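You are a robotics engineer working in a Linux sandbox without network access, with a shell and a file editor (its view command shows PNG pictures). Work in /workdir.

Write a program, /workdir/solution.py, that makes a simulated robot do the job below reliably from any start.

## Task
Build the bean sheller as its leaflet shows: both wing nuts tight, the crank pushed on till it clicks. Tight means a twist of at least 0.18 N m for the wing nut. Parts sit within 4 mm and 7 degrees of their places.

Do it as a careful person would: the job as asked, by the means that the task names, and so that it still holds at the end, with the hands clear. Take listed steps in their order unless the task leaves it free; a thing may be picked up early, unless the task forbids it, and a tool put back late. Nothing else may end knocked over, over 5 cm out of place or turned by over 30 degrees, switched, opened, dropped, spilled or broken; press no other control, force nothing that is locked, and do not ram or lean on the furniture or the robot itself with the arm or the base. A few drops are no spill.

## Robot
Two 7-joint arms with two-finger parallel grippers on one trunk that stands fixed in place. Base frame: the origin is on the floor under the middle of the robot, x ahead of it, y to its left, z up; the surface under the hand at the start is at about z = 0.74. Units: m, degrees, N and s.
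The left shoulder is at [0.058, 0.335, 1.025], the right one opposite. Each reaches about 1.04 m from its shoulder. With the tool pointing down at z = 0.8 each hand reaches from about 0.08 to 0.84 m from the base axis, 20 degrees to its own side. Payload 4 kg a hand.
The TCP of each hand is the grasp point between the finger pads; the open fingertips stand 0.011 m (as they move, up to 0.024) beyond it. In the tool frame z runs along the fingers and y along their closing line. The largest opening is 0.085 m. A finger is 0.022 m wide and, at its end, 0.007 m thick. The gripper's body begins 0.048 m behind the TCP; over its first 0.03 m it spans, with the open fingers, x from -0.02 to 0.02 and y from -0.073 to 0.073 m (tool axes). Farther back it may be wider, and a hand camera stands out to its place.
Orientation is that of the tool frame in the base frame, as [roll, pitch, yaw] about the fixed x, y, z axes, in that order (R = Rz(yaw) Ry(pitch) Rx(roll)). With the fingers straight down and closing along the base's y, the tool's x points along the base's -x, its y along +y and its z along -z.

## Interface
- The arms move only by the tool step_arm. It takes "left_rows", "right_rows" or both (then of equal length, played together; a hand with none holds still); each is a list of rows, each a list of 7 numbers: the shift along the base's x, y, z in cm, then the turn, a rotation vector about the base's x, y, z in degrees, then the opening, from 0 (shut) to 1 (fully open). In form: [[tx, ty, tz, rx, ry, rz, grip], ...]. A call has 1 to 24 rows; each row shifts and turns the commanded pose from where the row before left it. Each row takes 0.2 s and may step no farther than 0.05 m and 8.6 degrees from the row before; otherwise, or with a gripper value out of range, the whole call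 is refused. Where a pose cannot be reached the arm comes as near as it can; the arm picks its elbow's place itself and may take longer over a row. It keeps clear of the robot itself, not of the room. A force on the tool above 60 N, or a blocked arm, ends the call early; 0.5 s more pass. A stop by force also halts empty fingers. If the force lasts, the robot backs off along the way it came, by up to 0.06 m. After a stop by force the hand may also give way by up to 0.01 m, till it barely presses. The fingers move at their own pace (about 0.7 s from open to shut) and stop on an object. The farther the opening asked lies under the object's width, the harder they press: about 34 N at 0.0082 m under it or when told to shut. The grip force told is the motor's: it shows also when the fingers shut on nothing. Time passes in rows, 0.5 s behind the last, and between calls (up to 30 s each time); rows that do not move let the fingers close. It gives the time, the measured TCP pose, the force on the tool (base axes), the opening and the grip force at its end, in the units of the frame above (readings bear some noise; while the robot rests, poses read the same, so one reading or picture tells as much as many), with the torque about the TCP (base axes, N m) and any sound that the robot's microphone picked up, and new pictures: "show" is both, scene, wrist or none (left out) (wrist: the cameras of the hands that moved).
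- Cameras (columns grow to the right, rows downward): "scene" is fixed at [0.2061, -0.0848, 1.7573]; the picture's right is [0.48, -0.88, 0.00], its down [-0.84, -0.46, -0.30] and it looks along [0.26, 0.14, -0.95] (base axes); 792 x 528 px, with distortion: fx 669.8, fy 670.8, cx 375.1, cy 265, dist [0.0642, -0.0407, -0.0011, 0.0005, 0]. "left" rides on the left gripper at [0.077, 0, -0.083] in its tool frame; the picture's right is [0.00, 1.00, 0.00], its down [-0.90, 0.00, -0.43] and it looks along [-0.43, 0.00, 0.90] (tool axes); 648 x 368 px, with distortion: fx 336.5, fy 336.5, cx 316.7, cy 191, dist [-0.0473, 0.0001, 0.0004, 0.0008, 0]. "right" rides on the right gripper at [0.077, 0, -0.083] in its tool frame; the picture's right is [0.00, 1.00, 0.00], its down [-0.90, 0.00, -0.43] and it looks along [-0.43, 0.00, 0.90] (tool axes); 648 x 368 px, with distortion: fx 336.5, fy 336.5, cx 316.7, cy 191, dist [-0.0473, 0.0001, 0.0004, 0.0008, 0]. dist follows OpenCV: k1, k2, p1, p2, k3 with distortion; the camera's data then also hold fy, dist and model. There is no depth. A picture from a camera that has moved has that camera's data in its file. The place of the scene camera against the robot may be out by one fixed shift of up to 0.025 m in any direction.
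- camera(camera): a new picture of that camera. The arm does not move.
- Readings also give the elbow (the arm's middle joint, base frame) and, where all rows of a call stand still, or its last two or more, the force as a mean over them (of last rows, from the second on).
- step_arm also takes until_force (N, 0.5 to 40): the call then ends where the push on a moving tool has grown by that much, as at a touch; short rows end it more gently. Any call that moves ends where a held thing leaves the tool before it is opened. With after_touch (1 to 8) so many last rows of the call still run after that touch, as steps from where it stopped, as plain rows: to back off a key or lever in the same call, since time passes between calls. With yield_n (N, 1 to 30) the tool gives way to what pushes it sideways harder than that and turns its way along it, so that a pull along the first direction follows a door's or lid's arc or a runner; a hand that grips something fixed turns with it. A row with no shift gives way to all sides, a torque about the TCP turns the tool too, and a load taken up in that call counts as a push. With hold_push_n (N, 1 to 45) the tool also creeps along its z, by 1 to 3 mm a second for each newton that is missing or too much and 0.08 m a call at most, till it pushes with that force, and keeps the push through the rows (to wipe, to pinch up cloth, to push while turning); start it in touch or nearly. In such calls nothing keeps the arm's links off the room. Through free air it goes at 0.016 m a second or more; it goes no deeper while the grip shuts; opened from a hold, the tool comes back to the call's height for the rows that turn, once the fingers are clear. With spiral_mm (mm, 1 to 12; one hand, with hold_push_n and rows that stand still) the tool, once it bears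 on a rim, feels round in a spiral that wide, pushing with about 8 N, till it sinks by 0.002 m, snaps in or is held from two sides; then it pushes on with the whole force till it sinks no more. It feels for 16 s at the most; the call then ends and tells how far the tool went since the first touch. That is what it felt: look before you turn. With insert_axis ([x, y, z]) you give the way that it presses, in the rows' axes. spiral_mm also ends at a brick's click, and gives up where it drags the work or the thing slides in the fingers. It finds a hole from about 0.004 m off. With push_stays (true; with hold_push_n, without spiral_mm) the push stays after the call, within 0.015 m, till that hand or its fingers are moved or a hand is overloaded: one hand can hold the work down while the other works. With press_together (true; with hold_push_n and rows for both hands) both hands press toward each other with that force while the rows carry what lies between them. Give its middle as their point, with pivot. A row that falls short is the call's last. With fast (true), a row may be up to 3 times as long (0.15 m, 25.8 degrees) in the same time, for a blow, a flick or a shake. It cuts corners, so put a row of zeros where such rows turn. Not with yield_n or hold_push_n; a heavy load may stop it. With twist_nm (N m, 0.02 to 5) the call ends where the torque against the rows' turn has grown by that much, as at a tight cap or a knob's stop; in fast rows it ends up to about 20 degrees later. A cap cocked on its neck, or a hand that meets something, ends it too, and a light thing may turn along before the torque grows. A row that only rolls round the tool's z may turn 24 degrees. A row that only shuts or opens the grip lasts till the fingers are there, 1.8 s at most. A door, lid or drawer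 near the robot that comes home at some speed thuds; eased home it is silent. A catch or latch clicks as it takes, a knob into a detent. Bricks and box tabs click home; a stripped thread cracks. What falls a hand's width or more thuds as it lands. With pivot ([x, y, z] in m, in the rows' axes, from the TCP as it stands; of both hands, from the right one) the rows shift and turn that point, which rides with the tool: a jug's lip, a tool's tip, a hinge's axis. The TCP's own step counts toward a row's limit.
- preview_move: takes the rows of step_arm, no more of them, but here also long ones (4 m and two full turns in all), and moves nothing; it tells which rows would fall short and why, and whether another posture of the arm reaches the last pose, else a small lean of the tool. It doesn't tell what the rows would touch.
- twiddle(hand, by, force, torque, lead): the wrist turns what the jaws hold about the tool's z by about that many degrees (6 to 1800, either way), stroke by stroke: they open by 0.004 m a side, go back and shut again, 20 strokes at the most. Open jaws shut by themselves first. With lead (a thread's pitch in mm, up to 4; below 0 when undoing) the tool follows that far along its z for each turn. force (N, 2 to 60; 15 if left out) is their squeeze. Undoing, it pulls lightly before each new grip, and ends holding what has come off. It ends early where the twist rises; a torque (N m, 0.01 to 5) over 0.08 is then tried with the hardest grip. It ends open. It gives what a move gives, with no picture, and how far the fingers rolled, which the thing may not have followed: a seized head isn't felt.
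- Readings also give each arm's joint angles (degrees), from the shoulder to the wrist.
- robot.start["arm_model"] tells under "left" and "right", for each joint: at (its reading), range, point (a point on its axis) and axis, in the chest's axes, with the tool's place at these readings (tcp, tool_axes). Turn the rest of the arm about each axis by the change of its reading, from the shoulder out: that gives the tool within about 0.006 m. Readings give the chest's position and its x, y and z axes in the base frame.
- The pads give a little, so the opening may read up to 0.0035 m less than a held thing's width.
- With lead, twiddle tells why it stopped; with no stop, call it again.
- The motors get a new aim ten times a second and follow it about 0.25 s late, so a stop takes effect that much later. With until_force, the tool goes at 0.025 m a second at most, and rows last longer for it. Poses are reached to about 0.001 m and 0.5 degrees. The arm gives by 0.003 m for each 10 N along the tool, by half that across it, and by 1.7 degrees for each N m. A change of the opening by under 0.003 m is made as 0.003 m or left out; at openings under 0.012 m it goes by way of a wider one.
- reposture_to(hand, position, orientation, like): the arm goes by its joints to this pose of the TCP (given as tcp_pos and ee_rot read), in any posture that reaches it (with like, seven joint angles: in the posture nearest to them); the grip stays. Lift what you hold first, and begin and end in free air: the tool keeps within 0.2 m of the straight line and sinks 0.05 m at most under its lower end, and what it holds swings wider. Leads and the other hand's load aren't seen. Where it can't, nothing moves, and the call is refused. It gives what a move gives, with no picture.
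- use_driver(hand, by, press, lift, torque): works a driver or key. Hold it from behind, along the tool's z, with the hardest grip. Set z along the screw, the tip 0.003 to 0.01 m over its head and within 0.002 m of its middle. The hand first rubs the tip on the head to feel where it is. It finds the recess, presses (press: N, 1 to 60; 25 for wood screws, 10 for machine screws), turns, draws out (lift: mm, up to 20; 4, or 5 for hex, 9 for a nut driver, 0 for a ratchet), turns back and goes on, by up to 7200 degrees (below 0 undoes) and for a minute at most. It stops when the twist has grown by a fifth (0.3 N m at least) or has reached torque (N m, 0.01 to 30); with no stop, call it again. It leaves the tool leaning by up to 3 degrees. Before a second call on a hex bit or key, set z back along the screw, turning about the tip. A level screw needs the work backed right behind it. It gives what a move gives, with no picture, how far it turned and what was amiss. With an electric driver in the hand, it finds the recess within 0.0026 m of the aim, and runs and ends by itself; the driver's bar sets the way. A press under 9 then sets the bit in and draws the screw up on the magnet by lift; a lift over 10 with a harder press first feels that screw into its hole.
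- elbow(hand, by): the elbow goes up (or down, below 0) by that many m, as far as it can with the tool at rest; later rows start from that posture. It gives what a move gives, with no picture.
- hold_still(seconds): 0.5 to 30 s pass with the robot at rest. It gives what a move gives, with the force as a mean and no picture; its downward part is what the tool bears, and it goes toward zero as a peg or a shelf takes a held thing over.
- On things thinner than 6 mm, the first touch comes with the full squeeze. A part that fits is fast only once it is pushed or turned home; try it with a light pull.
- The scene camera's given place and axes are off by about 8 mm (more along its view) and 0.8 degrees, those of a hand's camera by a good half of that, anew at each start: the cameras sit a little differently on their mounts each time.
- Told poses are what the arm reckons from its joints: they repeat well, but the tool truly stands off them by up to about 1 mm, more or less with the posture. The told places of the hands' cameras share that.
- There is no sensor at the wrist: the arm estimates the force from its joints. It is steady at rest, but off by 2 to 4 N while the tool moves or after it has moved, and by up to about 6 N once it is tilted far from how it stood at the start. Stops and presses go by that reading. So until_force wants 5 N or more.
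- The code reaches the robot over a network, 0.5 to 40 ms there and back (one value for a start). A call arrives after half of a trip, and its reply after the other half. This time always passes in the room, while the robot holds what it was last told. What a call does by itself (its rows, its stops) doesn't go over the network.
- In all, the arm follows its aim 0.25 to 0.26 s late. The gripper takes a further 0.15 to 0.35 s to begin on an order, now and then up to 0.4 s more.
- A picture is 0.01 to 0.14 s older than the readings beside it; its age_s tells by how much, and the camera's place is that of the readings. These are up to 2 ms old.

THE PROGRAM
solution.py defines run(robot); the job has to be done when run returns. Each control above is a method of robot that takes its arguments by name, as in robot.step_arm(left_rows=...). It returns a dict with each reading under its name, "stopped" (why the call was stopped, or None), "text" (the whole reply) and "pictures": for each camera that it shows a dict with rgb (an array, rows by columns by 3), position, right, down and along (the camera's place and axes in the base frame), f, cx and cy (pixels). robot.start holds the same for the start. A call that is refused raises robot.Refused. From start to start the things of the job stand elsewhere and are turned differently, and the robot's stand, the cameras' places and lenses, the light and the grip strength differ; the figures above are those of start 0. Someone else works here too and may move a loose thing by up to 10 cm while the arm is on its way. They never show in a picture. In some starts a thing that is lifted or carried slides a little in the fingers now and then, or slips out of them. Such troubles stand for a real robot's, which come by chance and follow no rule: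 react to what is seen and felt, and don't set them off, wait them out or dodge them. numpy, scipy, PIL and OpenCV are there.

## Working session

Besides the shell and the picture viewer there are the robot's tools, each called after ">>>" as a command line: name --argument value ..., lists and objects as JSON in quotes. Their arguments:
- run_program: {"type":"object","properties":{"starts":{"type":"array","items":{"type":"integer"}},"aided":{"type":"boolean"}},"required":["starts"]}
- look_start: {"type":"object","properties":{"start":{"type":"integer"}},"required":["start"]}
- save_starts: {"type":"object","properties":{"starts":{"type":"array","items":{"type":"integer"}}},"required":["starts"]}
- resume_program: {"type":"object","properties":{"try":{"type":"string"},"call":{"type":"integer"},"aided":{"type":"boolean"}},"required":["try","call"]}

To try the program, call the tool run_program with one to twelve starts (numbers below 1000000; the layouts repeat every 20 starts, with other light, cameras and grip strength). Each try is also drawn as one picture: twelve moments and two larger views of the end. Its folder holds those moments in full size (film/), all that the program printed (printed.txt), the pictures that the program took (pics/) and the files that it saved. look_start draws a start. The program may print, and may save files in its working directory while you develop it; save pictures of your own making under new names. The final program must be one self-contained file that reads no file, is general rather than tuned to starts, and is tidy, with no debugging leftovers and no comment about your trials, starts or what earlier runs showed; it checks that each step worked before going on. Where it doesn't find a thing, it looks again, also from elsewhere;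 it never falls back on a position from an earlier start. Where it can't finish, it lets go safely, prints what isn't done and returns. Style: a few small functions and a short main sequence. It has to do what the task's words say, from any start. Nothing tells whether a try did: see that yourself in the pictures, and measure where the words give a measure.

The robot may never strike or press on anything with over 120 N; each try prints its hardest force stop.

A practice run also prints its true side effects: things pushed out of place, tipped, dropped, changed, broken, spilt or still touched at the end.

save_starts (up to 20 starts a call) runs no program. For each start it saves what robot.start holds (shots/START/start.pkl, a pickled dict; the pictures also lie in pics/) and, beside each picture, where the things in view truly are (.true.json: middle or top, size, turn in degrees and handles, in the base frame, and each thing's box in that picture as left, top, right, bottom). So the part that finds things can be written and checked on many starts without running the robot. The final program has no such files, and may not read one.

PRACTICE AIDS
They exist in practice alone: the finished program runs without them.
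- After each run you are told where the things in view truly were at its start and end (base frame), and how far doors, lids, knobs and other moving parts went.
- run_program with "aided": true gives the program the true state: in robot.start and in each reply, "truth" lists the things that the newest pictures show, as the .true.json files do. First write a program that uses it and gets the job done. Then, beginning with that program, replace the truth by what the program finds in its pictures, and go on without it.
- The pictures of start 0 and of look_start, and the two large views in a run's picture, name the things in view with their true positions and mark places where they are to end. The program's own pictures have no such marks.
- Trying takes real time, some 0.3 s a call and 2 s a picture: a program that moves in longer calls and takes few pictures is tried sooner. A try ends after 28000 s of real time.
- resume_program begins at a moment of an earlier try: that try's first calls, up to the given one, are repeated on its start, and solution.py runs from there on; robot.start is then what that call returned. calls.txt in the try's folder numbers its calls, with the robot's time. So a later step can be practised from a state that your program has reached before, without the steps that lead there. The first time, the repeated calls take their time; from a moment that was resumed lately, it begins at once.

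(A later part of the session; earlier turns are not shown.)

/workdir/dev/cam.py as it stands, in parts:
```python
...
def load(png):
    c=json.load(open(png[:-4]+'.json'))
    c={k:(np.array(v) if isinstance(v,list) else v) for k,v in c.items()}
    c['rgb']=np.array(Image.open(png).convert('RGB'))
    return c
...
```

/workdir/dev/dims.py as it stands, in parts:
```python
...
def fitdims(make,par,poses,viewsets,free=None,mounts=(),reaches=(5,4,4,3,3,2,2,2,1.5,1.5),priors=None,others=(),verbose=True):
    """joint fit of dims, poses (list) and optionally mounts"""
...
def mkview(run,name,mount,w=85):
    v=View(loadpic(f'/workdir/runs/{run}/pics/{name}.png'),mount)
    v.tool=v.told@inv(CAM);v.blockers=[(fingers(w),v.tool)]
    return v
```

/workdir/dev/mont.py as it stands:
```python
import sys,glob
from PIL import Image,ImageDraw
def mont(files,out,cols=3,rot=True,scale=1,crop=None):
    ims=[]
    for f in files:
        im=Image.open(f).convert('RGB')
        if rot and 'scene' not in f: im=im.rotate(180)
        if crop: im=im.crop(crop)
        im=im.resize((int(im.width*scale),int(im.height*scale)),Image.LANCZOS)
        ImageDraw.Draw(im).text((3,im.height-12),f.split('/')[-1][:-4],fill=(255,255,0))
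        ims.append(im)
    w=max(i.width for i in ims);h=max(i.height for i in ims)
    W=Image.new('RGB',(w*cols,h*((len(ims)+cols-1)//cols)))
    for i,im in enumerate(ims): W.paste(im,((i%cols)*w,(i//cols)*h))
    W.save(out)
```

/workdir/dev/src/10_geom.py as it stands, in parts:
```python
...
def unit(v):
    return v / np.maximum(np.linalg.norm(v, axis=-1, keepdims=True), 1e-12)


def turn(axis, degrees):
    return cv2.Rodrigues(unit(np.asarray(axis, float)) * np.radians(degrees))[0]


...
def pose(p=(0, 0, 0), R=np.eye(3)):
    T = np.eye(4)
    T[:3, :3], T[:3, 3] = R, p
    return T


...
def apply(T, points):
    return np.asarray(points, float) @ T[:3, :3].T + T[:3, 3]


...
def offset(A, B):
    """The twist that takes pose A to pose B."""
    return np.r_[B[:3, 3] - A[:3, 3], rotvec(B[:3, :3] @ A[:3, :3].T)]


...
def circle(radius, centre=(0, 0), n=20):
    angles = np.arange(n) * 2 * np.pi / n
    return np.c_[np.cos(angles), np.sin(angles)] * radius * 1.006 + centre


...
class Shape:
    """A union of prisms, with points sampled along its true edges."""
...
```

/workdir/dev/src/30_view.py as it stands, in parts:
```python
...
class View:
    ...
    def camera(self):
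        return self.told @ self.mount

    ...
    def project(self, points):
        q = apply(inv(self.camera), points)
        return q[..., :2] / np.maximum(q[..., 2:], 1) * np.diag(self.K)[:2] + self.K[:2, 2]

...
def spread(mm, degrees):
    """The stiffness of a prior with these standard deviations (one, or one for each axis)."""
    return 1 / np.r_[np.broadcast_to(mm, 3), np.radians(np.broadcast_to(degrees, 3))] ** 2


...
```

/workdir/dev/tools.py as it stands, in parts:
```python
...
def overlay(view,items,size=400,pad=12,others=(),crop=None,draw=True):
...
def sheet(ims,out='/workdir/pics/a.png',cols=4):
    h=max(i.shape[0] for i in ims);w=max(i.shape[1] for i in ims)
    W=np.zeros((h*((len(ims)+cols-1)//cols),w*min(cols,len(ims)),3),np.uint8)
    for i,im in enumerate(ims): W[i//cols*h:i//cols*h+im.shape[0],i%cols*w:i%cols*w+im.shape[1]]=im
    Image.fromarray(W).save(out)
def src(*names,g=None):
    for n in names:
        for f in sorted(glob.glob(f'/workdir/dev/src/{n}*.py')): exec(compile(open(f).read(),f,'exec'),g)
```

View /workdir/pics/a.png

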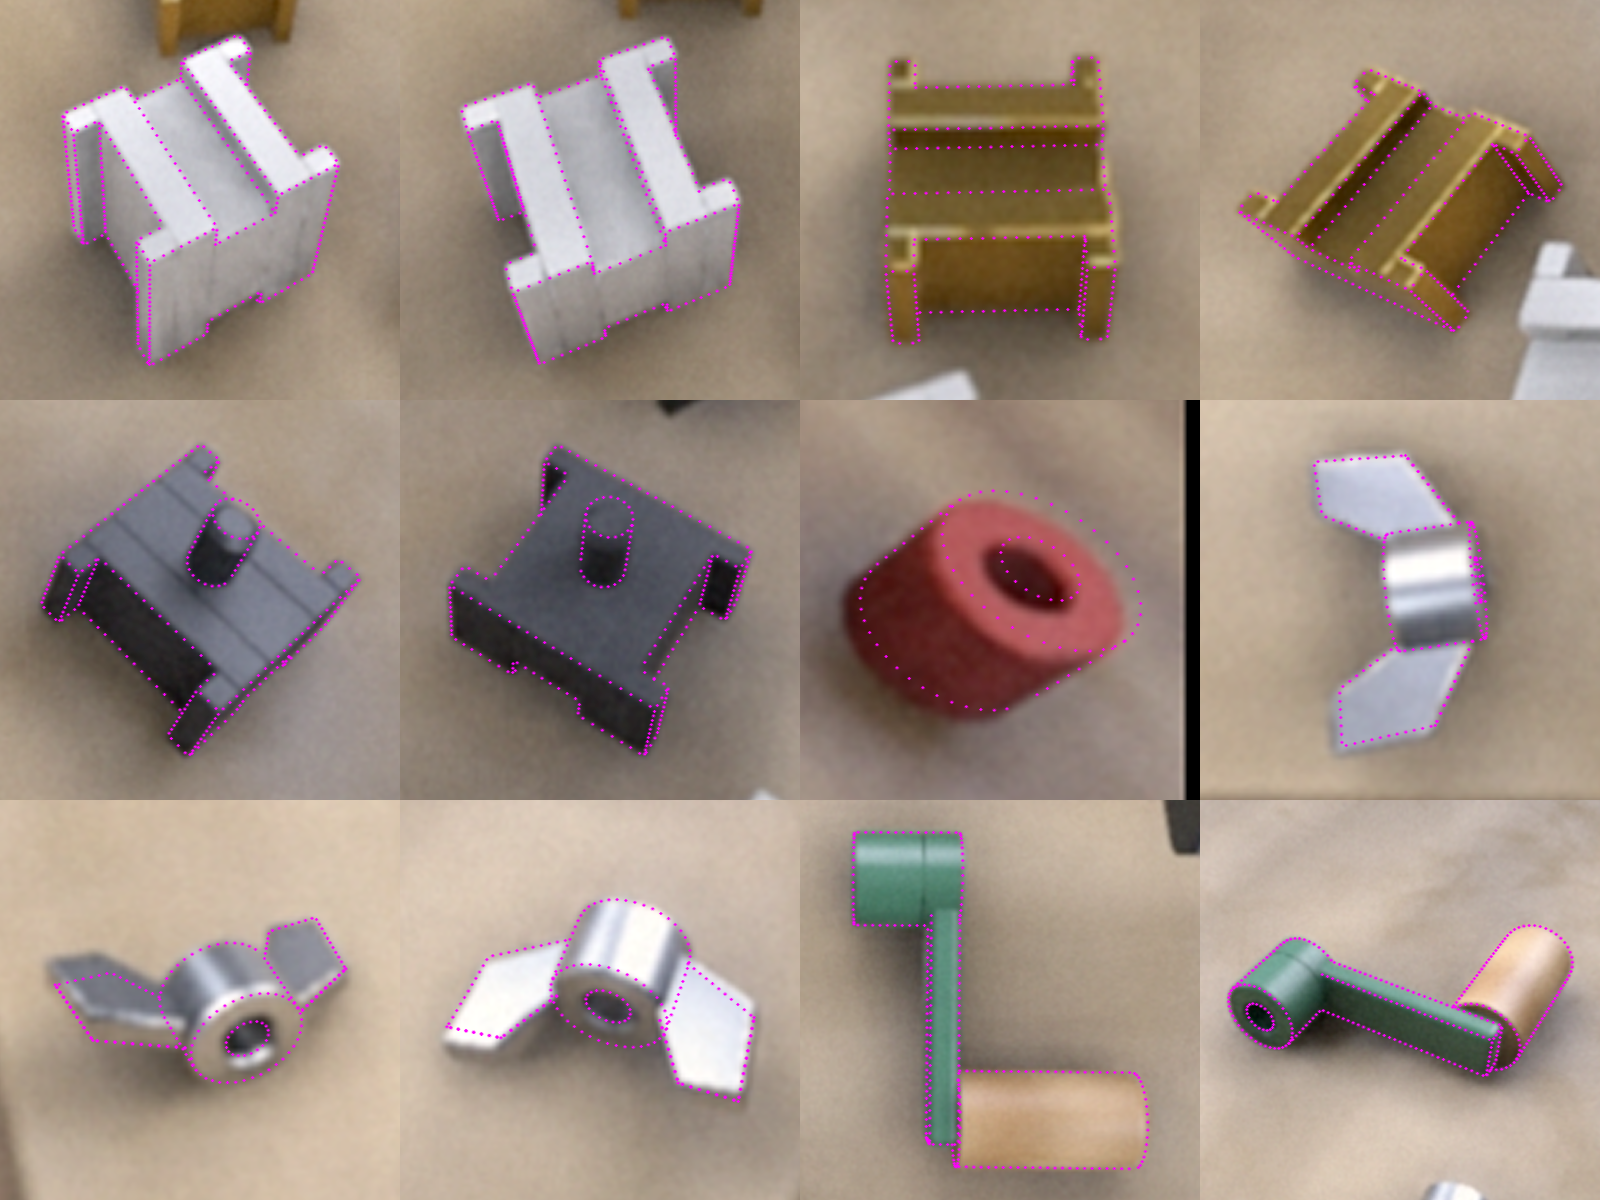

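```bash
cd /workdir/dev; cat > d4.py <<'EOF'
from dims import *
ML,MR=pickle.load(open('cal2.pkl','rb'))
L={n:mkview('004_start0','%03d_left'%n,ML) for n in (3,6,8,11,13,17,20,22,26,28,30,34,36,39,41,45,47,51,53)}
def refine(make,par,Ps,V,free,pr=spread(.5,.5),others=()):
    par,Ps=fitdims(make,par,Ps,[V]*len(Ps),free=free,reaches=(8,8,6,5,4,4,3,3,2),others=others)
    PP=[T for T in Ps for v in V];VV=[[v] for T in Ps for v in V]
    par,PP=fitdims(make,par,PP,VV,free=free,priors=[pr]*len(PP),reaches=(3,3,2,2,2,1.5,1.5,1.5),verbose=False,others=others)
    print('  ->',{k:round(float(v),2) for k,v in par.items()});return par,PP
ims=[]
def guard(w,d,h,t,fd,fh,s0,fw):
    return Shape([box(-w,w,-t,0,fh,h),box(-w,w,-d,-t,h-t,h),box(-fw,fw,-fd,0,0,fh)]+[box(s*w,s*(w-t),-d,-t,s0,h-t) for s in(-1,1)],spacing=2)
g=dict(w=22,d=26,h=111,t=2,fd=16,fh=12,s0=35,fw=22)
V=[L[n] for n in (20,22,26,28,30,39)]
Rg=turn(Z,163-90+180)
if (Rg@Y)[0]<0: Rg=turn(Z,163-90)
g,PP=refine(guard,g,[pose(np.array((673,339,740))+Rg@Y*13,Rg)],V,['w','d','fd','fh','s0','fw']);ims+=[overlay(V[i],[(guard(**g),PP[i])]) for i in (0,3,4,5)]
def chute(p,z0,z1,z2,x0,x1,y,t,zb):
    return Shape([box(-p,p,-p,p,0,z0),box(x0,x1,-y,y,z0,z1),box(x0,x0+t,-y+t,y-t,z1,zb)]+[box(x0,x1,s*y,s*(y-t),z1,z2) for s in(-1,1)],spacing=2)
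c=dict(p=6.5,z0=54,z1=57,z2=69,x0=-28,x1=28,y=28,t=2.5,zb=64)
V=[L[n] for n in (6,17,20,22,26,28,30)]
c,PP=refine(chute,c,[pose((667,435,740),turn(Z,69))],V,[k for k in c if k!='t']);ims+=[overlay(V[i],[(chute(**c),PP[i])]) for i in (1,3,5,6)]
def roller(r,l,sr,e,c0,c1,cr,g0,g1,gr):
    return Shape([rod(r,1,-l,l),rod(sr,1,-e,g0),rod(gr,1,g0,g1)]+[rod(cr,1,s*c0,s*c1) for s in(-1,1)],spacing=2)
r=dict(r=15,l=32,sr=4,e=100,c0=45,c1=49,cr=6,g0=94,g1=102,gr=16)
V=[L[n] for n in (17,22,34,36,39,41,45,47)]
r,PP=refine(roller,r,[pose((408,335,772))],V,list(r));ims+=[overlay(V[i],[(roller(**r),PP[i])]) for i in (2,7)]
r['e']=78
r,PP=refine(roller,r,[pose((478,335,772))],V,list(r))
def pan(a,b,h,t,c):
    return Shape([box(-a+t,a-t,-b+t,b-t,0,t)]+[box(s*a,s*(a-t),-b+c,b-c,0,h) for s in(-1,1)]+[box(-a+c,a-c,s*b,s*(b-t),0,h) for s in(-1,1)],spacing=2)
p=dict(a=27,b=45,h=26,t=1.2,c=4)
V=[L[n] for n in (8,13,51,53)]
p,PP=refine(pan,p,[pose((319,34,752),turn(Z,68))],V,['a','b','h']);ims+=[overlay(V[i],[(pan(**p),PP[i])]) for i in (2,3)]
sheet(ims)
EOF
time python3 d4.py
```

```text
share 0.46 {'w': 21.69, 'd': 25.59, 'fd': 18.9, 'fh': 11.93, 's0': 40.66, 'fw': 21.73}
  pose [686.18 335.8  738.17] [  -0.19    0.21 -107.13]
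  -> {'w': 21.69, 'd': 25.56, 'h': 111.0, 't': 2.0, 'fd': 18.87, 'fh': 11.54, 's0': 40.91, 'fw': 21.72}
share 0.43 {'p': 7.19, 'z0': 55.54, 'z1': 57.72, 'z2': 72.26, 'x0': -25.47, 'x1': 30.66, 'y': 27.73, 'zb': 62.84}
  pose [669.14 434.57 735.08] [-0.89 -1.33 69.5 ]
  -> {'p': 7.12, 'z0': 54.97, 'z1': 57.72, 'z2': 72.0, 'x0': -25.39, 'x1': 30.65, 'y': 27.69, 't': 2.5, 'zb': 63.06}
share 0.45 {'r': 14.84, 'l': 31.57, 'sr': 3.59, 'e': 99.3, 'c0': 45.47, 'c1': 48.73, 'cr': 6.76, 'g0': 92.99, 'g1': 99.77, 'gr': 16.25}
  pose [408.92 333.91 770.57] [-0.07 -8.17 -0.07]
  -> {'r': 14.85, 'l': 31.46, 'sr': 3.68, 'e': 99.22, 'c0': 45.48, 'c1': 48.77, 'cr': 6.75, 'g0': 91.84, 'g1': 100.0, 'gr': 16.18}
share 0.47 {'r': 14.61, 'l': 31.09, 'sr': 3.64, 'e': 76.96, 'c0': 45.38, 'c1': 48.7, 'cr': 6.64, 'g0': 91.76, 'g1': 99.9, 'gr': 16.1}
  pose [478.96 333.91 770.53] [ 0.02 -0.85 -0.03]
  -> {'r': 14.6, 'l': 31.32, 'sr': 3.84, 'e': 77.22, 'c0': 45.49, 'c1': 48.77, 'cr': 6.71, 'g0': 91.6, 'g1': 100.04, 'gr': 15.98}
share 0.38 {'a': 26.45, 'b': 44.96, 'h': 24.24}
  pose [319.26  33.14 750.28] [ 0.11  1.08 68.26]
  -> {'a': 26.4, 'b': 44.97, 'h': 24.46, 't': 1.2, 'c': 4.0}
real	0m8.011s
user	0m11.925s
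sys	0m0.154s
```

View /workdir/pics/a.png

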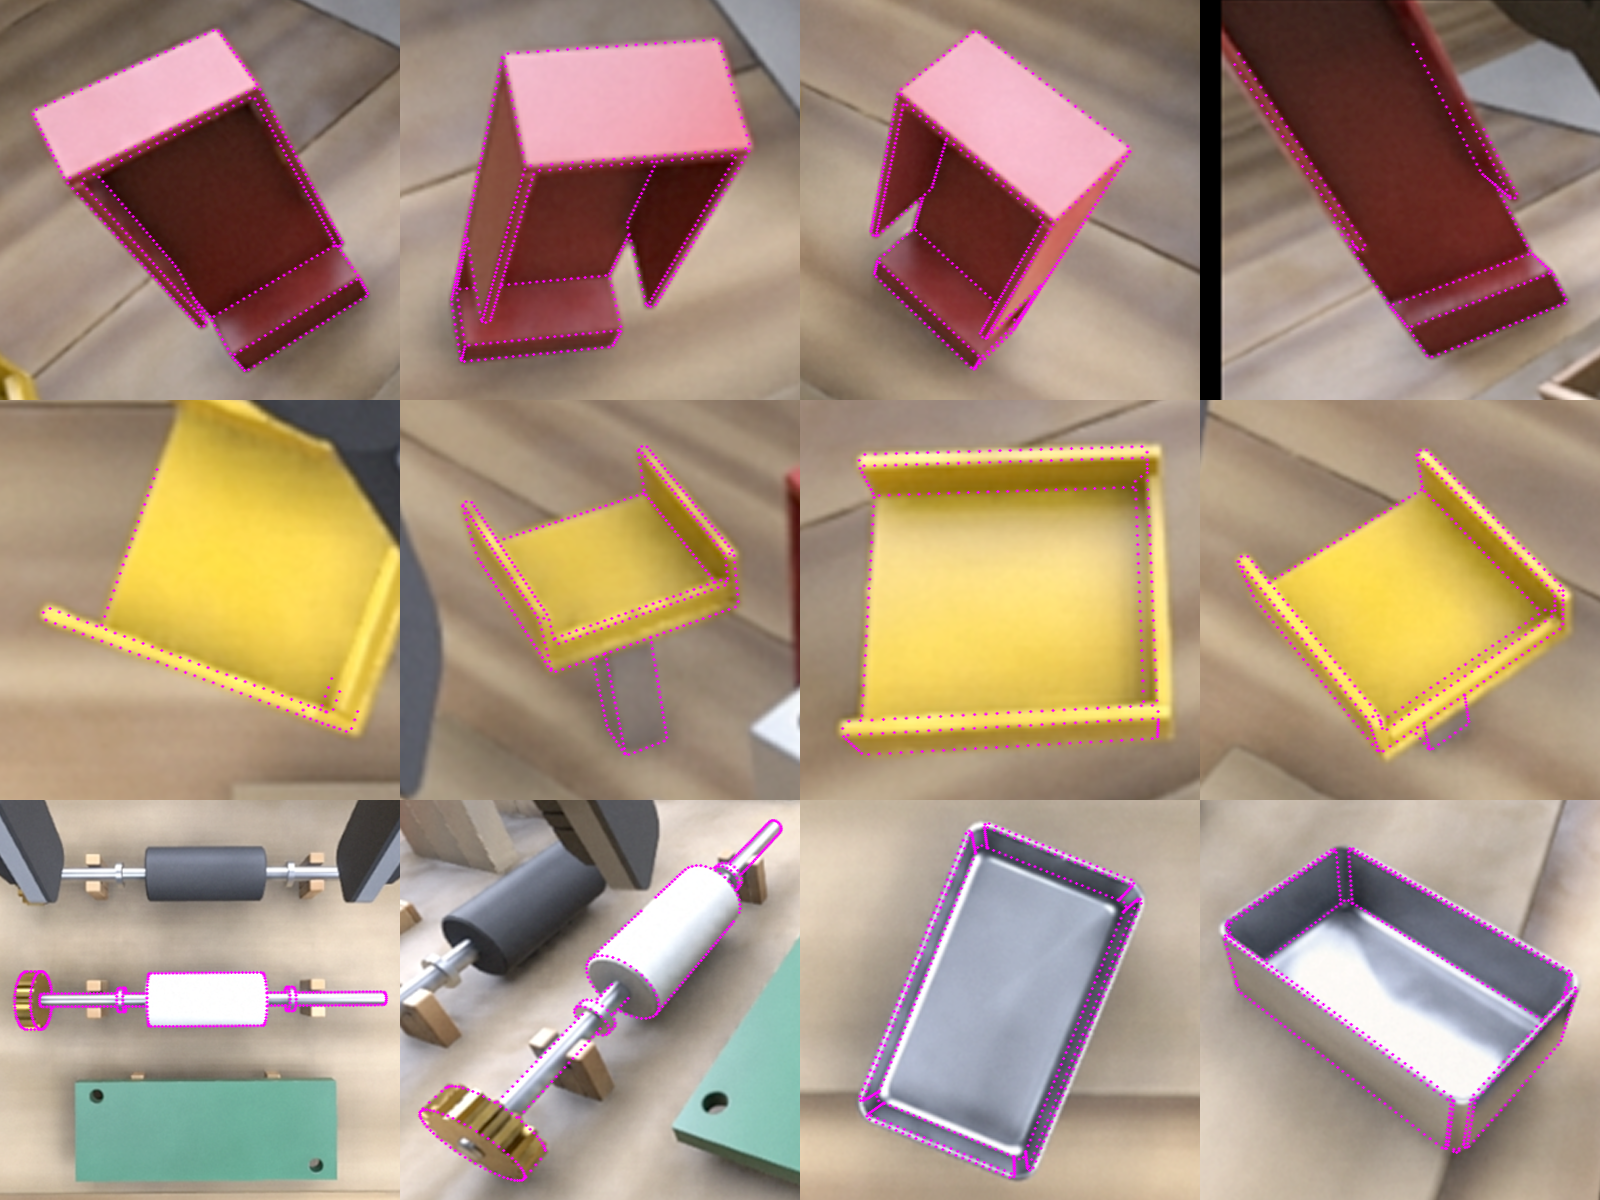

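```bash
cd /workdir/dev; cat > k1.py <<'EOF'
from tools import *
src('10',g=globals())
for s in (0,7):
  d=pickle.load(open(f'../shots/{s}/start.pkl','rb'))
  for h in('left','right'):
    m=d['arm_model'][h];T=np.eye(4);print(h)
    for q,p,a in zip(m['at'],m['point'],m['axis']):
        p=np.array(p)*1000
        print('  ',apply(T,p),T[:3,:3]@a)
        R=turn(a,-q);T=T@pose(p-R@p,R)
    print('  tcp',apply(T,np.array(m['tcp'])*1000),(T[:3,:3]@np.array(m['tool_axes']).T).T.ravel())
    c=d['pictures'][h];Tt=pose(np.array(d[h+'_tcp_pos'])*1000,Rotation.from_euler('xyz',d[h+'_ee_rot'],degrees=True).as_matrix())
    print('  cam',apply(inv(Tt),c['position']*1000),(Tt[:3,:3].T@c['along'])*100)
EOF
python3 k1.py
```

```text
left
   [  60.   330.  -128.4] [ 0.  0. -1.]
   [ 60.02 335.41   0.  ] [0. 1. 0.]
   [ 60.02 341.7  210.35] [-0. -0.  1.]
   [ 59.97 335.34 420.77] [0. 1. 0.]
   [ 59.97 328.96 629.17] [-0. -0.  1.]
   [ 59.91 328.73 735.12] [0. 1. 0.]
   [ 59.92 328.57 902.62] [-0. -0.  1.]
  tcp [  59.94  328.57 1044.62] [-1.  0. -0. -0. -1. -0. -0. -0.  1.]
  cam [ 75.36  -0.77 -82.83] [-42.97  -0.05  90.3 ]
right
   [  60.  -330.  -128.4] [0. 0. 1.]
   [  60.01 -335.42    0.  ] [-0.  1.  0.]
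   [  59.99 -341.71  210.39] [-0.  0. -1.]
   [  60.02 -335.38  420.77] [-0.  1. -0.]
   [  60.09 -329.01  629.1 ] [-0. -0. -1.]
   [  60.05 -328.87  735.06] [-0.  1.  0.]
   [  60.04 -328.72  902.56] [-0.  0. -1.]
  tcp [  60.01 -328.76 1044.56] [-1.  0.  0. -0. -1. -0.  0. -0.  1.]
  cam [ 78.55   0.44 -83.04] [-42.93  -0.01  90.32]
left
   [  60.   330.  -128.4] [ 0.  0. -1.]
   [ 60.02 335.4    0.  ] [0. 1. 0.]
   [ 60.   341.78 210.34] [0. 0. 1.]
   [ 60.11 335.4  420.75] [-0.  1. -0.]
   [ 60.17 329.04 629.11] [0. 0. 1.]
   [ 60.1  328.85 735.04] [-0.  1. -0.]
   [ 60.1  328.69 902.54] [0. 0. 1.]
  tcp [  60.17  328.68 1044.54] [-1. -0.  0.  0. -1.  0.  0.  0.  1.]
  cam [ 76.3    1.96 -82.7 ] [-43.06  -0.01  90.26]
right
   [  60.  -330.  -128.4] [0. 0. 1.]
   [  60.02 -335.33    0.  ] [0. 1. 0.]
   [  59.99 -341.75  210.37] [-0. -0. -1.]
   [  59.99 -335.34  420.76] [-0.  1. -0.]
   [  60.05 -329.01  629.21] [-0. -0. -1.]
   [  60.05 -328.85  735.13] [-0.  1. -0.]
   [  60.11 -328.64  902.53] [-0. -0. -1.]
  tcp [  60.16 -328.61 1044.63] [-1. -0.  0.  0. -1.  0.  0.  0.  1.]
  cam [ 76.85  -1.8  -83.33] [-43.     0.02  90.28]
```

```bash
cd /workdir/dev; cat > src/40_kin.py <<'EOF'


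# ---------------------------------------------------------------- arm kinematics

def spin(axis, angles):
    """Rotation matrices about the axis 1 (y) or 2 (z) for an array of angles in radians."""
    i, j = (2, 0) if axis == 1 else (0, 1)
    R = np.zeros(np.shape(angles) + (3, 3))
    R[..., axis, axis], R[..., i, i], R[..., j, j] = 1, np.cos(angles), np.cos(angles)
    R[..., j, i], R[..., i, j] = np.sin(angles), -np.sin(angles)
    return R


class Chain:
    """An arm with a ball shoulder, an elbow and a ball wrist, taken from the robot's own description."""

    def __init__(self, model, chest):
        T, points, axes = pose(np.array(chest) * 1000), [], []
        for angle, point, axis in zip(model["at"], np.array(model["point"]) * 1000, model["axis"]):
            points.append(apply(T, point))
            axes.append(T[:3, :3] @ axis)
            T = T @ pose(point - turn(axis, -angle) @ point, turn(axis, -angle))
        self.points, self.axes = np.array(points), np.round(axes)
        self.home = T @ pose(np.array(model["tcp"]) * 1000, Rotation.from_matrix(np.array(model["tool_axes"]).T).as_matrix())
        self.limits, self.signs = np.array(model["range"]), self.axes.sum(1)
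        self.shoulder = np.r_[points[0][:2], points[1][2]]
        self.upper, self.fore, self.hand = np.diff([points[1][2], points[3][2], points[5][2], self.home[2, 3]])

    def forward(self, joints):
        """The tool's pose, and a point on each joint's axis with that axis."""
        T, points, axes = pose(), [], []
        for angle, point, axis in zip(joints, self.points, self.axes):
            points.append(apply(T, point))
            axes.append(T[:3, :3] @ axis)
            R = turn(axis, angle)
            T = T @ pose(point - R @ point, R)
        return T @ self.home, np.array(points), np.array(axes)

    def follow(self, joints, target, steps=4):
        """The joint angles at the target, reached with the least joint motion."""
        for k in range(steps + 2):
            T, points, axes = self.forward(joints)
            J = np.r_[np.cross(axes, T[:3, 3] - points).T / 1000, axes.T]
            twist = offset(T, target) * np.repeat([0.001, 1], 3) / max(1, steps - k)
            joints = joints + np.degrees(J.T @ np.linalg.solve(J @ J.T + 1e-5 * np.eye(6), twist))
        return joints

    def postures(self, T):
        """Joint angles, with elbow places, that bring the tool to T within the joints' ranges; roughly, for many elbow swings."""
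        span = T[:3, 3] - self.hand * T[:3, 2] - self.shoulder
        length = np.linalg.norm(span)
        along = (length ** 2 + self.upper ** 2 - self.fore ** 2) / (2 * length)
        if abs(along) >= self.upper:
            return np.zeros((0, 7)), np.zeros((0, 3))
        side = unit(np.cross(Z, span))
        swing = np.radians(np.arange(-84, 85, 6))[:, None]
        upper = unit(span) * along + np.sqrt(self.upper ** 2 - along ** 2) * (np.cos(swing) * np.cross(unit(span), side) + np.sin(swing) * side)

        def aim(v):
            return np.arctan2(v[:, 1], v[:, 0]), np.arccos(np.clip(unit(v)[:, 2], -1, 1))

        a1, a2 = aim(upper)
        R = spin(2, a1) @ spin(1, a2)
        a3, a4 = aim(np.einsum("nji,nj->ni", R, span - upper))
        R = (R @ spin(2, a3) @ spin(1, a4)).transpose(0, 2, 1) @ T[:3, :3] @ self.home[:3, :3].T
        a5, a6 = aim(R[:, :, 2])
        q = np.degrees([a1, a2, a3, a4, a5, a6, np.arctan2(R[:, 2, 1], -R[:, 2, 0])]).T
        q = np.r_[q, q * (1, -1, 1, 1, 1, 1, 1) + (180, 0, 180, 0, 0, 0, 0)]
        q = np.r_[q, q * (1, 1, 1, 1, 1, -1, 1) + (0, 0, 0, 0, 180, 0, 180)]
        q = (q * self.signs + 180) % 360 - 180
        within = self.slack(q) > 0
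        return q[within], (self.shoulder + np.tile(upper, (4, 1)))[within]

    def slack(self, joints):
        """How far the joint nearest to an end of its range is from it."""
        return np.minimum(joints - self.limits[:, 0], self.limits[:, 1] - joints).min(-1)
EOF
cat > e4.py <<'EOF'
np.set_printoptions(precision=2,suppress=True,linewidth=170)
import time
DOWN=np.diag([-1.,1,-1])
def run(robot):
    st={'r':robot.start}
    C={h:Chain(robot.start['arm_model'][h],robot.start['chest position']) for h in('left','right')}
    def T(h): return pose(np.array(st['r'][h+'_tcp_pos'])*1000,Rotation.from_euler('xyz',st['r'][h+'_ee_rot'],degrees=True).as_matrix())
    def q(h): return np.array(st['r'][h+'_joint angles'])
    def rep(h,G,swing=None):
        Q,E=C[h].postures(G)
        cost=-E[:,2]/10+np.maximum(0,25-C[h].slack(Q))*3+np.abs(Q-q(h)).max(1)*0.03+(Q[:,1]<0)*20
        like=C[h].follow(Q[np.argmin(cost)],G,1)
        t0=st['r']['time_s']
        try:
            st['r']=robot.reposture_to(hand=h,position=list(G[:3,3]/1000),orientation=list(Rotation.from_matrix(G[:3,:3]).as_euler('xyz',degrees=True)),like=list(like))
        except robot.Refused as e: print('REFUSED',e);return
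        e=offset(G,T(h));print('rep',h,'dt %.1f'%(st['r']['time_s']-t0),e[:3],np.degrees(e[3:]),'like',like,'dq',q(h)-like,st['r']['stopped'],st['r'][h+'_ft_force'],'fk',offset(T(h),C[h].forward(q(h))[0])[:3])
    def rows(h,R,G=None,**kw):
        t0=st['r']['time_s'];q0=q(h)
        st['r']=robot.step_arm(**{h+'_rows':R},**kw)
        print('  rows dt %.1f'%(st['r']['time_s']-t0),T(h)[:3,3],st['r'][h+'_ee_rot'],'dq vs follow',q(h)-C[h].follow(q0,T(h),6),st['r'][h+'_ft_force'],st['r'][h+'_gripper_width'])
    rep('right',pose((450,-250,1000),DOWN))
    for i in range(3): rows('right',[[0,0,0,0,0,0,1]])
    rows('right',[[0,0,-4,0,0,0,1]]*3)
    for i in range(2): rows('right',[[0,0,0,0,0,0,1]])
    rows('right',[[0,0,-1,0,0,0,1]])
    rows('right',[[0.05,0,0,0,0,0,1]])
    rows('right',[[0.02,0,0,0,0,0,1]])
    rows('right',[[0.02,0,0,0,0,0,1]])
    rows('right',[[0,0,4,0,0,0,1]]*3)
    rows('right',[[0,0,0,0,0,-20,1]]*4)
    rows('right',[[0,0,0,0,0,20,1]]*4)
    rep('right',pose((500,-150,1000),turn(Z,120)@DOWN))
    rep('right',pose((500,-150,1000),turn(Z,180)@DOWN))
    rep('right',pose((500,-150,1000),turn(Z,-120)@DOWN))
    rep('right',pose((480,-120,1000),DOWN))
    for g in (1,0.3):
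      rows('right',[[0,0,0,0,0,0,g]])
      for yaw in (0,-90):
        rep('right',pose((480,-120,1000),turn(Z,yaw)@DOWN))
        if g==1 and yaw==0: rep('left',pose((480,110,1080),turn(Z,-90)@turn(Y,-62)@DOWN))
        robot.camera(camera='left');robot.camera(camera='right')
    rep('right',pose((480,-120,940),turn(Z,0)@DOWN));robot.camera(camera='left')
    rep('right',pose((480,-120,940),turn(Z,90)@DOWN));robot.camera(camera='left')
    rows('right',[[0,0,0,0,0,0,0]]);robot.camera(camera='right')
    for g in (0.2,0.4,0.6,0.8,1): rows('right',[[0,0,0,0,0,0,g]]);robot.camera(camera='right')
    print(st['r']['text'])
EOF
cat src/10* src/40* e4.py > ../solution.py
```

```text
(no output)
```

>>> run_program --starts '[0]'

```text
start 0: the program ran to its end; ended at 91 s after 49 calls; force stops 0; side effects: none; picture: runs/006_start0/film.png
truly, at the start (base frame, m): side frame middle [0.573, 0.23, 0.811], turned -90.0 degrees; brass bearing middle [0.556, -0.162, 0.76], turned -20.0 degrees; white bearing middle [0.56, -0.098, 0.767], turned 118.0 degrees; black bearing middle [0.589, -0.282, 0.764], turned 165.0 degrees; red buffer middle [0.639, -0.23, 0.748], turned 11.0 degrees; side frame middle [0.573, 0.29, 0.811], turned -90.0 degrees; brass bearing middle [0.642, -0.298, 0.755], turned -112.0 degrees; white bearing middle [0.526, -0.205, 0.767], turned -90.0 degrees; black bearing middle [0.57, -0.234, 0.764], turned 97.0 degrees; red buffer middle [0.671, -0.242, 0.748], turned 93.0 degrees; black roller middle [0.477, 0.347, 0.772], turned 0.0 degrees; white roller middle [0.407, 0.336, 0.772], turned 0.0 degrees; feed chute middle [0.666, 0.436, 0.774], turned -21.0 degrees; gear guard middle [0.672, 0.34, 0.795], turned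 163.0 degrees; top plate middle [0.333, 0.335, 0.765], turned -90.0 degrees; pod pan middle [0.318, 0.035, 0.765], turned -22.0 degrees
truly, at the end (base frame, m): side frame middle [0.573, 0.23, 0.811], turned -90.0 degrees; brass bearing middle [0.556, -0.162, 0.76], turned -20.0 degrees; white bearing middle [0.56, -0.098, 0.767], turned 118.0 degrees; black bearing middle [0.589, -0.282, 0.764], turned 165.0 degrees; red buffer middle [0.639, -0.23, 0.748], turned 11.0 degrees; side frame middle [0.573, 0.29, 0.811], turned -90.0 degrees; brass bearing middle [0.642, -0.298, 0.755], turned -112.0 degrees; white bearing middle [0.526, -0.205, 0.767], turned -90.0 degrees; black bearing middle [0.57, -0.234, 0.764], turned 97.0 degrees; red buffer middle [0.671, -0.242, 0.748], turned 93.0 degrees; black roller middle [0.477, 0.347, 0.772], turned 0.0 degrees; white roller middle [0.407, 0.336, 0.772], turned 0.0 degrees; gear guard middle [0.672, 0.34, 0.795], turned 163.0 degrees; top plate middle [0.333, 0.335, 0.765], turned -90.0 degrees; pod pan middle [0.318, 0.035, 0.765], turned -22.0 degrees; wing nut middle [0.375, -0.361, 0.759], turned 146.0 degrees
, -2.1] 0.0253
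rep right dt 4.8 [ 0.   0.1 -0.3] [0.1 0.3 0.1] like [ 18.19  24.77 -12.43  84.07   5.45  71.75 148.78] dq [-0.99  0.33 -1.37 -0.27  0.35  0.35 -0.28] None [0.0, -0.9, -0.6] fk [-0.3   0.19 -0.08]
rep right dt 4.7 [0.3 0.4 0.6] [ 0.1  0.  -0. ] like [34.74 24.04 12.52 84.79 -5.35 71.75 68.4 ] dq [-0.74 -0.04 -1.02 -0.09  0.35  0.05 -0.3 ] None [-1.3, -1.6, -1.3] fk [-0.27 -0.39 -0.17]
rep right dt 4.8 [-0.3  0.   0. ] [-0.2  0.  -0.2] like [ 18.65  28.   -11.67  90.72   6.17  61.92 148.1 ] dq [ 0.25 -0.    0.17 -0.02  0.13 -0.02 -0.4 ] None [-0.8, -1.2, 0.6] fk [0.52 0.31 0.01]
rep right dt 13.7 [ 0.2 -0.2  0.3] [-0.2 -0.   0.1] like [  34.27   27.32   11.75   91.38   -6.07   61.93 -110.94] dq [ 0.33  0.08  0.45 -0.18 -0.13  0.27  0.24] None [0.1, -1.2, -0.7] fk [-0.13  0.12  0.12]
  rows dt 1.1 [ 480.2 -120.2  940.3] [-180.0, -0.2, -89.9] dq vs follow [-0.07  0.01 -0.04 -0.05  0.02  0.08  0.1 ] [0.3, -1.2, -0.7] 0.0
  rows dt 1.3 [ 480.2 -120.2  940.3] [-180.0, -0.2, -89.9] dq vs follow [-0.05  0.01 -0.01 -0.05  0.01  0.09  0.11] [0.3, -1.1, -0.8] 0.0167
  rows dt 1.2 [ 480.2 -120.2  940.3] [-180.0, -0.2, -89.9] dq vs follow [-0.05  0.01 -0.01 -0.05  0.01  0.09  0.11] [0.3, -1.2, -0.6] 0.034
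  rows dt 1.1 [ 480.2 -120.2  940.3] [-180.0, -0.2, -89.9] dq vs follow [-0.05  0.01 -0.01 -0.05  0.01  0.09  0.11] [0.2, -1.2, -0.7] 0.0507
  rows dt 1.3 [ 480.2 -120.2  940.3] [-180.0, -0.2, -89.9] dq vs follow [-0.05  0.01 -0.01 -0.05  0.01  0.09  0.11] [0.2, -1.1, -0.8] 0.068
  rows dt 1.1 [ 480.2 -120.3  940.3] [-180.0, -0.2, -89.9] dq vs follow [-0.05  0.02 -0.02 -0.06  0.01  0.09  0.1 ] [0.2, -1.1, -0.8] 0.0847
time_s: 90.8
left_tcp_pos: [0.4805, 0.1101, 1.0803]
left_ee_rot: [-179.6, 62.0, 90.4]
left_ft_force: [1.4, -1.2, 2.2]
left_mean force: [1.43, -1.3, 2.18]
left_wrist_torque: [0.46, 0.05, -0.4]
left_gripper_width: 0.0851
left_grip_force: 0.0
left_joint angles: [-17.5, 24.6, -14.2, 101.7, 120.8, -74.5, 122.1]
left_elbow: [0.224, 0.388, 1.4081]
right_tcp_pos: [0.4802, -0.1203, 0.9403]
right_ee_rot: [-180.0, -0.2, -89.9]
right_ft_force: [0.2, -1.1, -0.8]
right_mean force: [0.2, -1.15, -0.74]
right_wrist_torque: [0.07, 0.06, 0.11]
right_gripper_width: 0.0847
right_grip_force: 0.2
right_joint angles: [34.6, 27.4, 12.2, 91.2, -6.1, 62.2, -110.7]
right_elbow: [0.224, -0.2242, 1.3981]
right joints allow a turn about the tool's z of: [110.0, -350.0]
chest position: [0.0, 0.0001, 1.0248]
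chest axes: [[1.0, 0.0, 0.0], [0.0, 1.0, 0.0], [0.0, 0.0, 1.0]]
```

```bash
cd /workdir/runs/006_start0; head -24 printed.txt; cd /workdir/dev; python3 -c "
from mont import *
f=sorted(glob.glob('../runs/006_start0/pics/*left.png'))[1:]
print(f)
mont(f,'../pics/a.png',cols=3,scale=1.5,crop=(170,0,490,368))
print(sorted(glob.glob('../runs/006_start0/pics/*right.png')))
"
```

```text
rep right dt 1.8 [-0.4 -0.1  0. ] [-0.2 -0.1  0.3] like [-28.93  24.58 -57.49  96.54  21.78  71.   146.54] dq [ 0.03 -0.08 -0.11  0.16  0.22  0.   -0.04] None [-0.1, -0.8, -1.1] fk [-0.25 -0.19 -0.11]
  rows dt 0.7 [ 449.8 -250.2 1000. ] [-179.8, 0.1, -179.8] dq vs follow [-0.    0.07 -0.11  0.06  0.1   0.   -0.  ] [-0.2, -0.7, -1.1] 0.0851
  rows dt 0.7 [ 449.8 -250.2  999.9] [-179.8, 0.1, -179.7] dq vs follow [ 0.06  0.01  0.01  0.05  0.03 -0.01 -0.03] [-0.3, -0.8, -1.1] 0.0851
  rows dt 0.8 [ 449.8 -250.2 1000. ] [-179.8, 0.1, -179.8] dq vs follow [ 0.04  0.03 -0.02  0.07  0.05 -0.02  0.05] [-0.4, -0.8, -1.1] 0.0851
  rows dt 1.1 [ 449.7 -249.9  880. ] [-179.8, 0.0, -179.7] dq vs follow [-0.   -0.04  0.01 -0.02 -0.03 -0.02 -0.  ] [0.4, -1.5, 0.4] 0.0851
  rows dt 0.7 [ 449.8 -250.   880.2] [-179.8, 0.1, -179.7] dq vs follow [ 0.02  0.04 -0.    0.01  0.06 -0.01 -0.09] [0.2, -1.4, 0.5] 0.0851
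  rows dt 0.7 [ 449.9 -250.   880.3] [-179.8, 0.1, -179.7] dq vs follow [ 0.05  0.02  0.05  0.04  0.03 -0.05 -0.08] [0.2, -1.3, 0.5] 0.0851
  rows dt 0.7 [ 450.1 -249.8  869.9] [-179.8, 0.1, -179.7] dq vs follow [-0.01 -0.03 -0.03 -0.1   0.    0.06 -0.  ] [0.8, -1.0, 0.8] 0.0851
  rows dt 0.8 [ 450.1 -249.9  869.8] [-179.8, 0.1, -179.7] dq vs follow [ 0.   -0.04 -0.02 -0.01 -0.02  0.07  0.01] [0.7, -1.1, 0.9] 0.0851
  rows dt 0.7 [ 450.1 -249.9  869.9] [-179.8, 0.1, -179.7] dq vs follow [ 0.01 -0.03 -0.01 -0.   -0.01  0.05 -0.  ] [0.7, -1.1, 0.9] 0.0851
  rows dt 0.7 [ 450.1 -249.9  869.9] [-179.8, 0.1, -179.7] dq vs follow [ 0.01 -0.03 -0.01 -0.   -0.01  0.05 -0.  ] [0.6, -1.1, 0.9] 0.0851
  rows dt 1.1 [ 450.8 -249.8  989.9] [-179.8, 0.3, -179.7] dq vs follow [-0.04  0.08 -0.07  0.02  0.01  0.03  0.04] [0.1, -1.2, -1.3] 0.0851
  rows dt 1.6 [ 450.9 -249.6  990.2] [-179.9, 0.0, 99.7] dq vs follow [ 28.81  -4.    38.64   1.03 -13.14  -1.15  13.37] [0.0, -1.2, -0.2] 0.0851
  rows dt 1.6 [ 450.9 -250.2  990. ] [-179.9, 0.3, -180.0] dq vs follow [-30.86   9.26 -45.46  -0.97  19.12   4.07 -19.24] [-0.7, -1.5, 0.1] 0.0851
rep right dt 11.9 [0.2 0.5 0. ] [-0.05  0.09  0.2 ] like [ 30.11  24.8   12.21  83.57  -5.34  72.19 -77.37] dq [-1.31 -0.   -2.11 -0.17  0.94  0.11 -0.73] None [0.6, -1.5, -0.5] fk [-0.58 -0.06  0.17]
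rep right dt 3.2 [-0.2  0.2 -0.3] [-0.2  0.1 -0.2] like [ 14.2   25.5  -12.12  82.9    5.45  72.17 -26.85] dq [ 1.2   0.    1.52 -0.1  -0.55  0.13  0.15] None [0.1, -0.9, -1.5] fk [-0.15  0.72 -0.04]
rep right dt 3.7 [-0.3  0.   0. ] [-0.09  0.05 -0.1 ] like [ 14.19  25.5  -12.12  82.9    5.44  72.17  33.16] dq [-0.49  0.1  -0.88 -0.1   0.36  0.13 -0.56] None [0.2, -1.1, -1.1] fk [0.01 0.71 0.22]
rep right dt 6.5 [ 0.2 -0.1  0.2] [ 0.1 -0.1  0.2] like [ 18.19  24.77 -12.43  84.07   5.45  71.75 148.78] dq [-1.49  0.13 -2.17  0.03  0.85 -0.05 -0.58] None [0.1, -0.3, -0.8] fk [-0.17  0.2   0.01]
  rows dt 0.7 [ 480.2 -120.  1000.1] [179.9, 0.0, -179.9] dq vs follow [-0.03 -0.06 -0.03  0.09 -0.02 -0.09 -0.03] [0.0, -0.4, -0.5] 0.0851
rep right dt 0.8 [0.2 0.  0.2] [ 0.1 -0.1  0.1] like [ 18.19  24.77 -12.43  84.07   5.45  71.75 148.78] dq [-1.49  0.13 -2.17  0.03  0.85 -0.05 -0.68] None [0.0, -0.3, -0.8] fk [-0.17  0.1   0.01]
rep left dt 8.7 [0.6 0.2 0.2] [-0.    0.19  0.15] like [-16.89  24.54 -13.27 101.88 120.52 -74.75 122.64] dq [-0.61  0.06 -0.93 -0.18  0.28  0.25 -0.54] None [1.2, -1.0, 2.7] fk [-0.23 -0.51  0.76]
rep right dt 4.8 [ 0.7 -0.2  0.1] [-0.  -0.2 -0.2] like [34.74 24.04 12.52 84.79 -5.35 71.75 68.4 ] dq [-1.44 -0.14 -2.12  0.01  1.05 -0.25 -1.  ] None [0.3, -0.9, -2.3] fk [ 0.19 -0.52  0.25]
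  rows dt 1.7 [ 480.7 -119.9 1000.3] [179.8, 0.0, 89.8] dq vs follow [-0.05 -0.03 -0.08  0.05  0.04 -0.02 -0.01] [0.5, -1.3, -2.1] 0.0253
rep right dt 4.8 [ 0.   0.1 -0.3] [0.1 0.3 0.1] like [ 18.19  24.77 -12.43  84.07   5.45  71.75 148.78] dq [-0.99  0.33 -1.37 -0.27  0.35  0.35 -0.28] None [0.0, -0.9, -0.6] fk [-0.3   0.19 -0.08]
['../runs/006_start0/pics/028_left.png', '../runs/006_start0/pics/031_left.png', '../runs/006_start0/pics/036_left.png', '../runs/006_start0/pics/040_left.png', '../runs/006_start0/pics/043_left.png', '../runs/006_start0/pics/046_left.png']
['../runs/006_start0/pics/000_right.png', '../runs/006_start0/pics/029_right.png', '../runs/006_start0/pics/032_right.png', '../runs/006_start0/pics/037_right.png', '../runs/006_start0/pics/041_right.png', '../runs/006_start0/pics/048_right.png', '../runs/006_start0/pics/050_right.png', '../runs/006_start0/pics/052_right.png', '../runs/006_start0/pics/054_right.png', '../runs/006_start0/pics/057_right.png', '../runs/006_start0/pics/059_right.png']
```

View /workdir/pics/a.png

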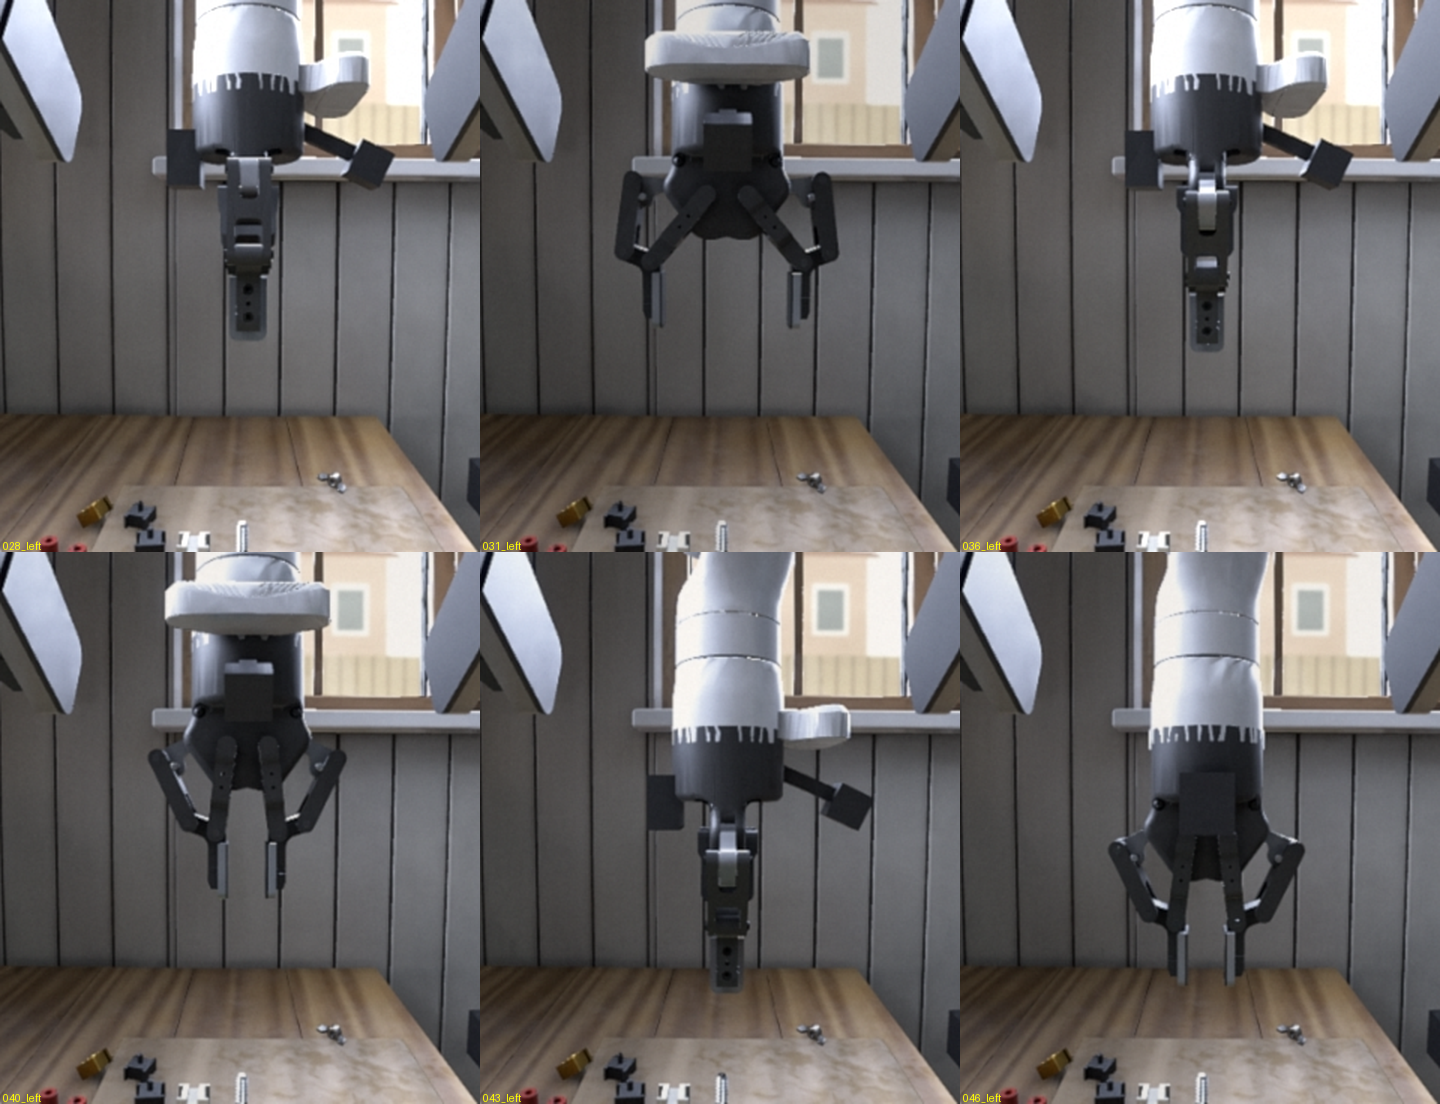

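```bash
cd /workdir/dev; cat > g1.py <<'EOF'
from dims import *
ML,MR=pickle.load(open('cal2.pkl','rb'))
DOWN=np.diag([-1.,1,-1])
ims=[]
for n,z,yaw,ax,dep in ((28,1000,0,0,0),(31,1000,-90,1,0),(40,1000,-90,1,0),(43,940,0,0,0)):
    v=mkview('006_start0','%03d_left'%n,ML);T=pose((480,-120,z),turn(Z,yaw)@DOWN)
    k=2.4;zz,aa=np.mgrid[-260:40:1/k,-110:110:1/k]
    P=np.zeros(zz.shape+(3,));P[...,2]=zz;P[...,ax]=aa
    uv=v.project(apply(T,P)).astype(np.float32)
    im=cv2.remap(v.rgb,uv,None,cv2.INTER_CUBIC);im=(255*(im/255.)**0.55).astype(np.uint8)
    for a in range(-100,101,20):
        for b in range(-240,41,20):
            cv2.circle(im,(int((a+110)*k),int((b+260)*k)),2,(255,0,0) if a and b else (0,255,0),-1)
    for b in range(-240,41,40): cv2.putText(im,str(b),(0,int((b+260)*k)),0,.45,(255,255,0))
    ims.append(im)
sheet(ims[:3],cols=3)
EOF
python3 g1.py; python3 -c "
from mont import *
mont(['../runs/006_start0/pics/%03d_right.png'%n for n in (48,52,59)],'../pics/b.png',cols=3,scale=1.6,crop=(130,0,530,150))
im=Image.open('../pics/b.png').point(lambda v:255*(v/255)**0.55);im.save('../pics/b.png')"
```

```text
(no output)
```

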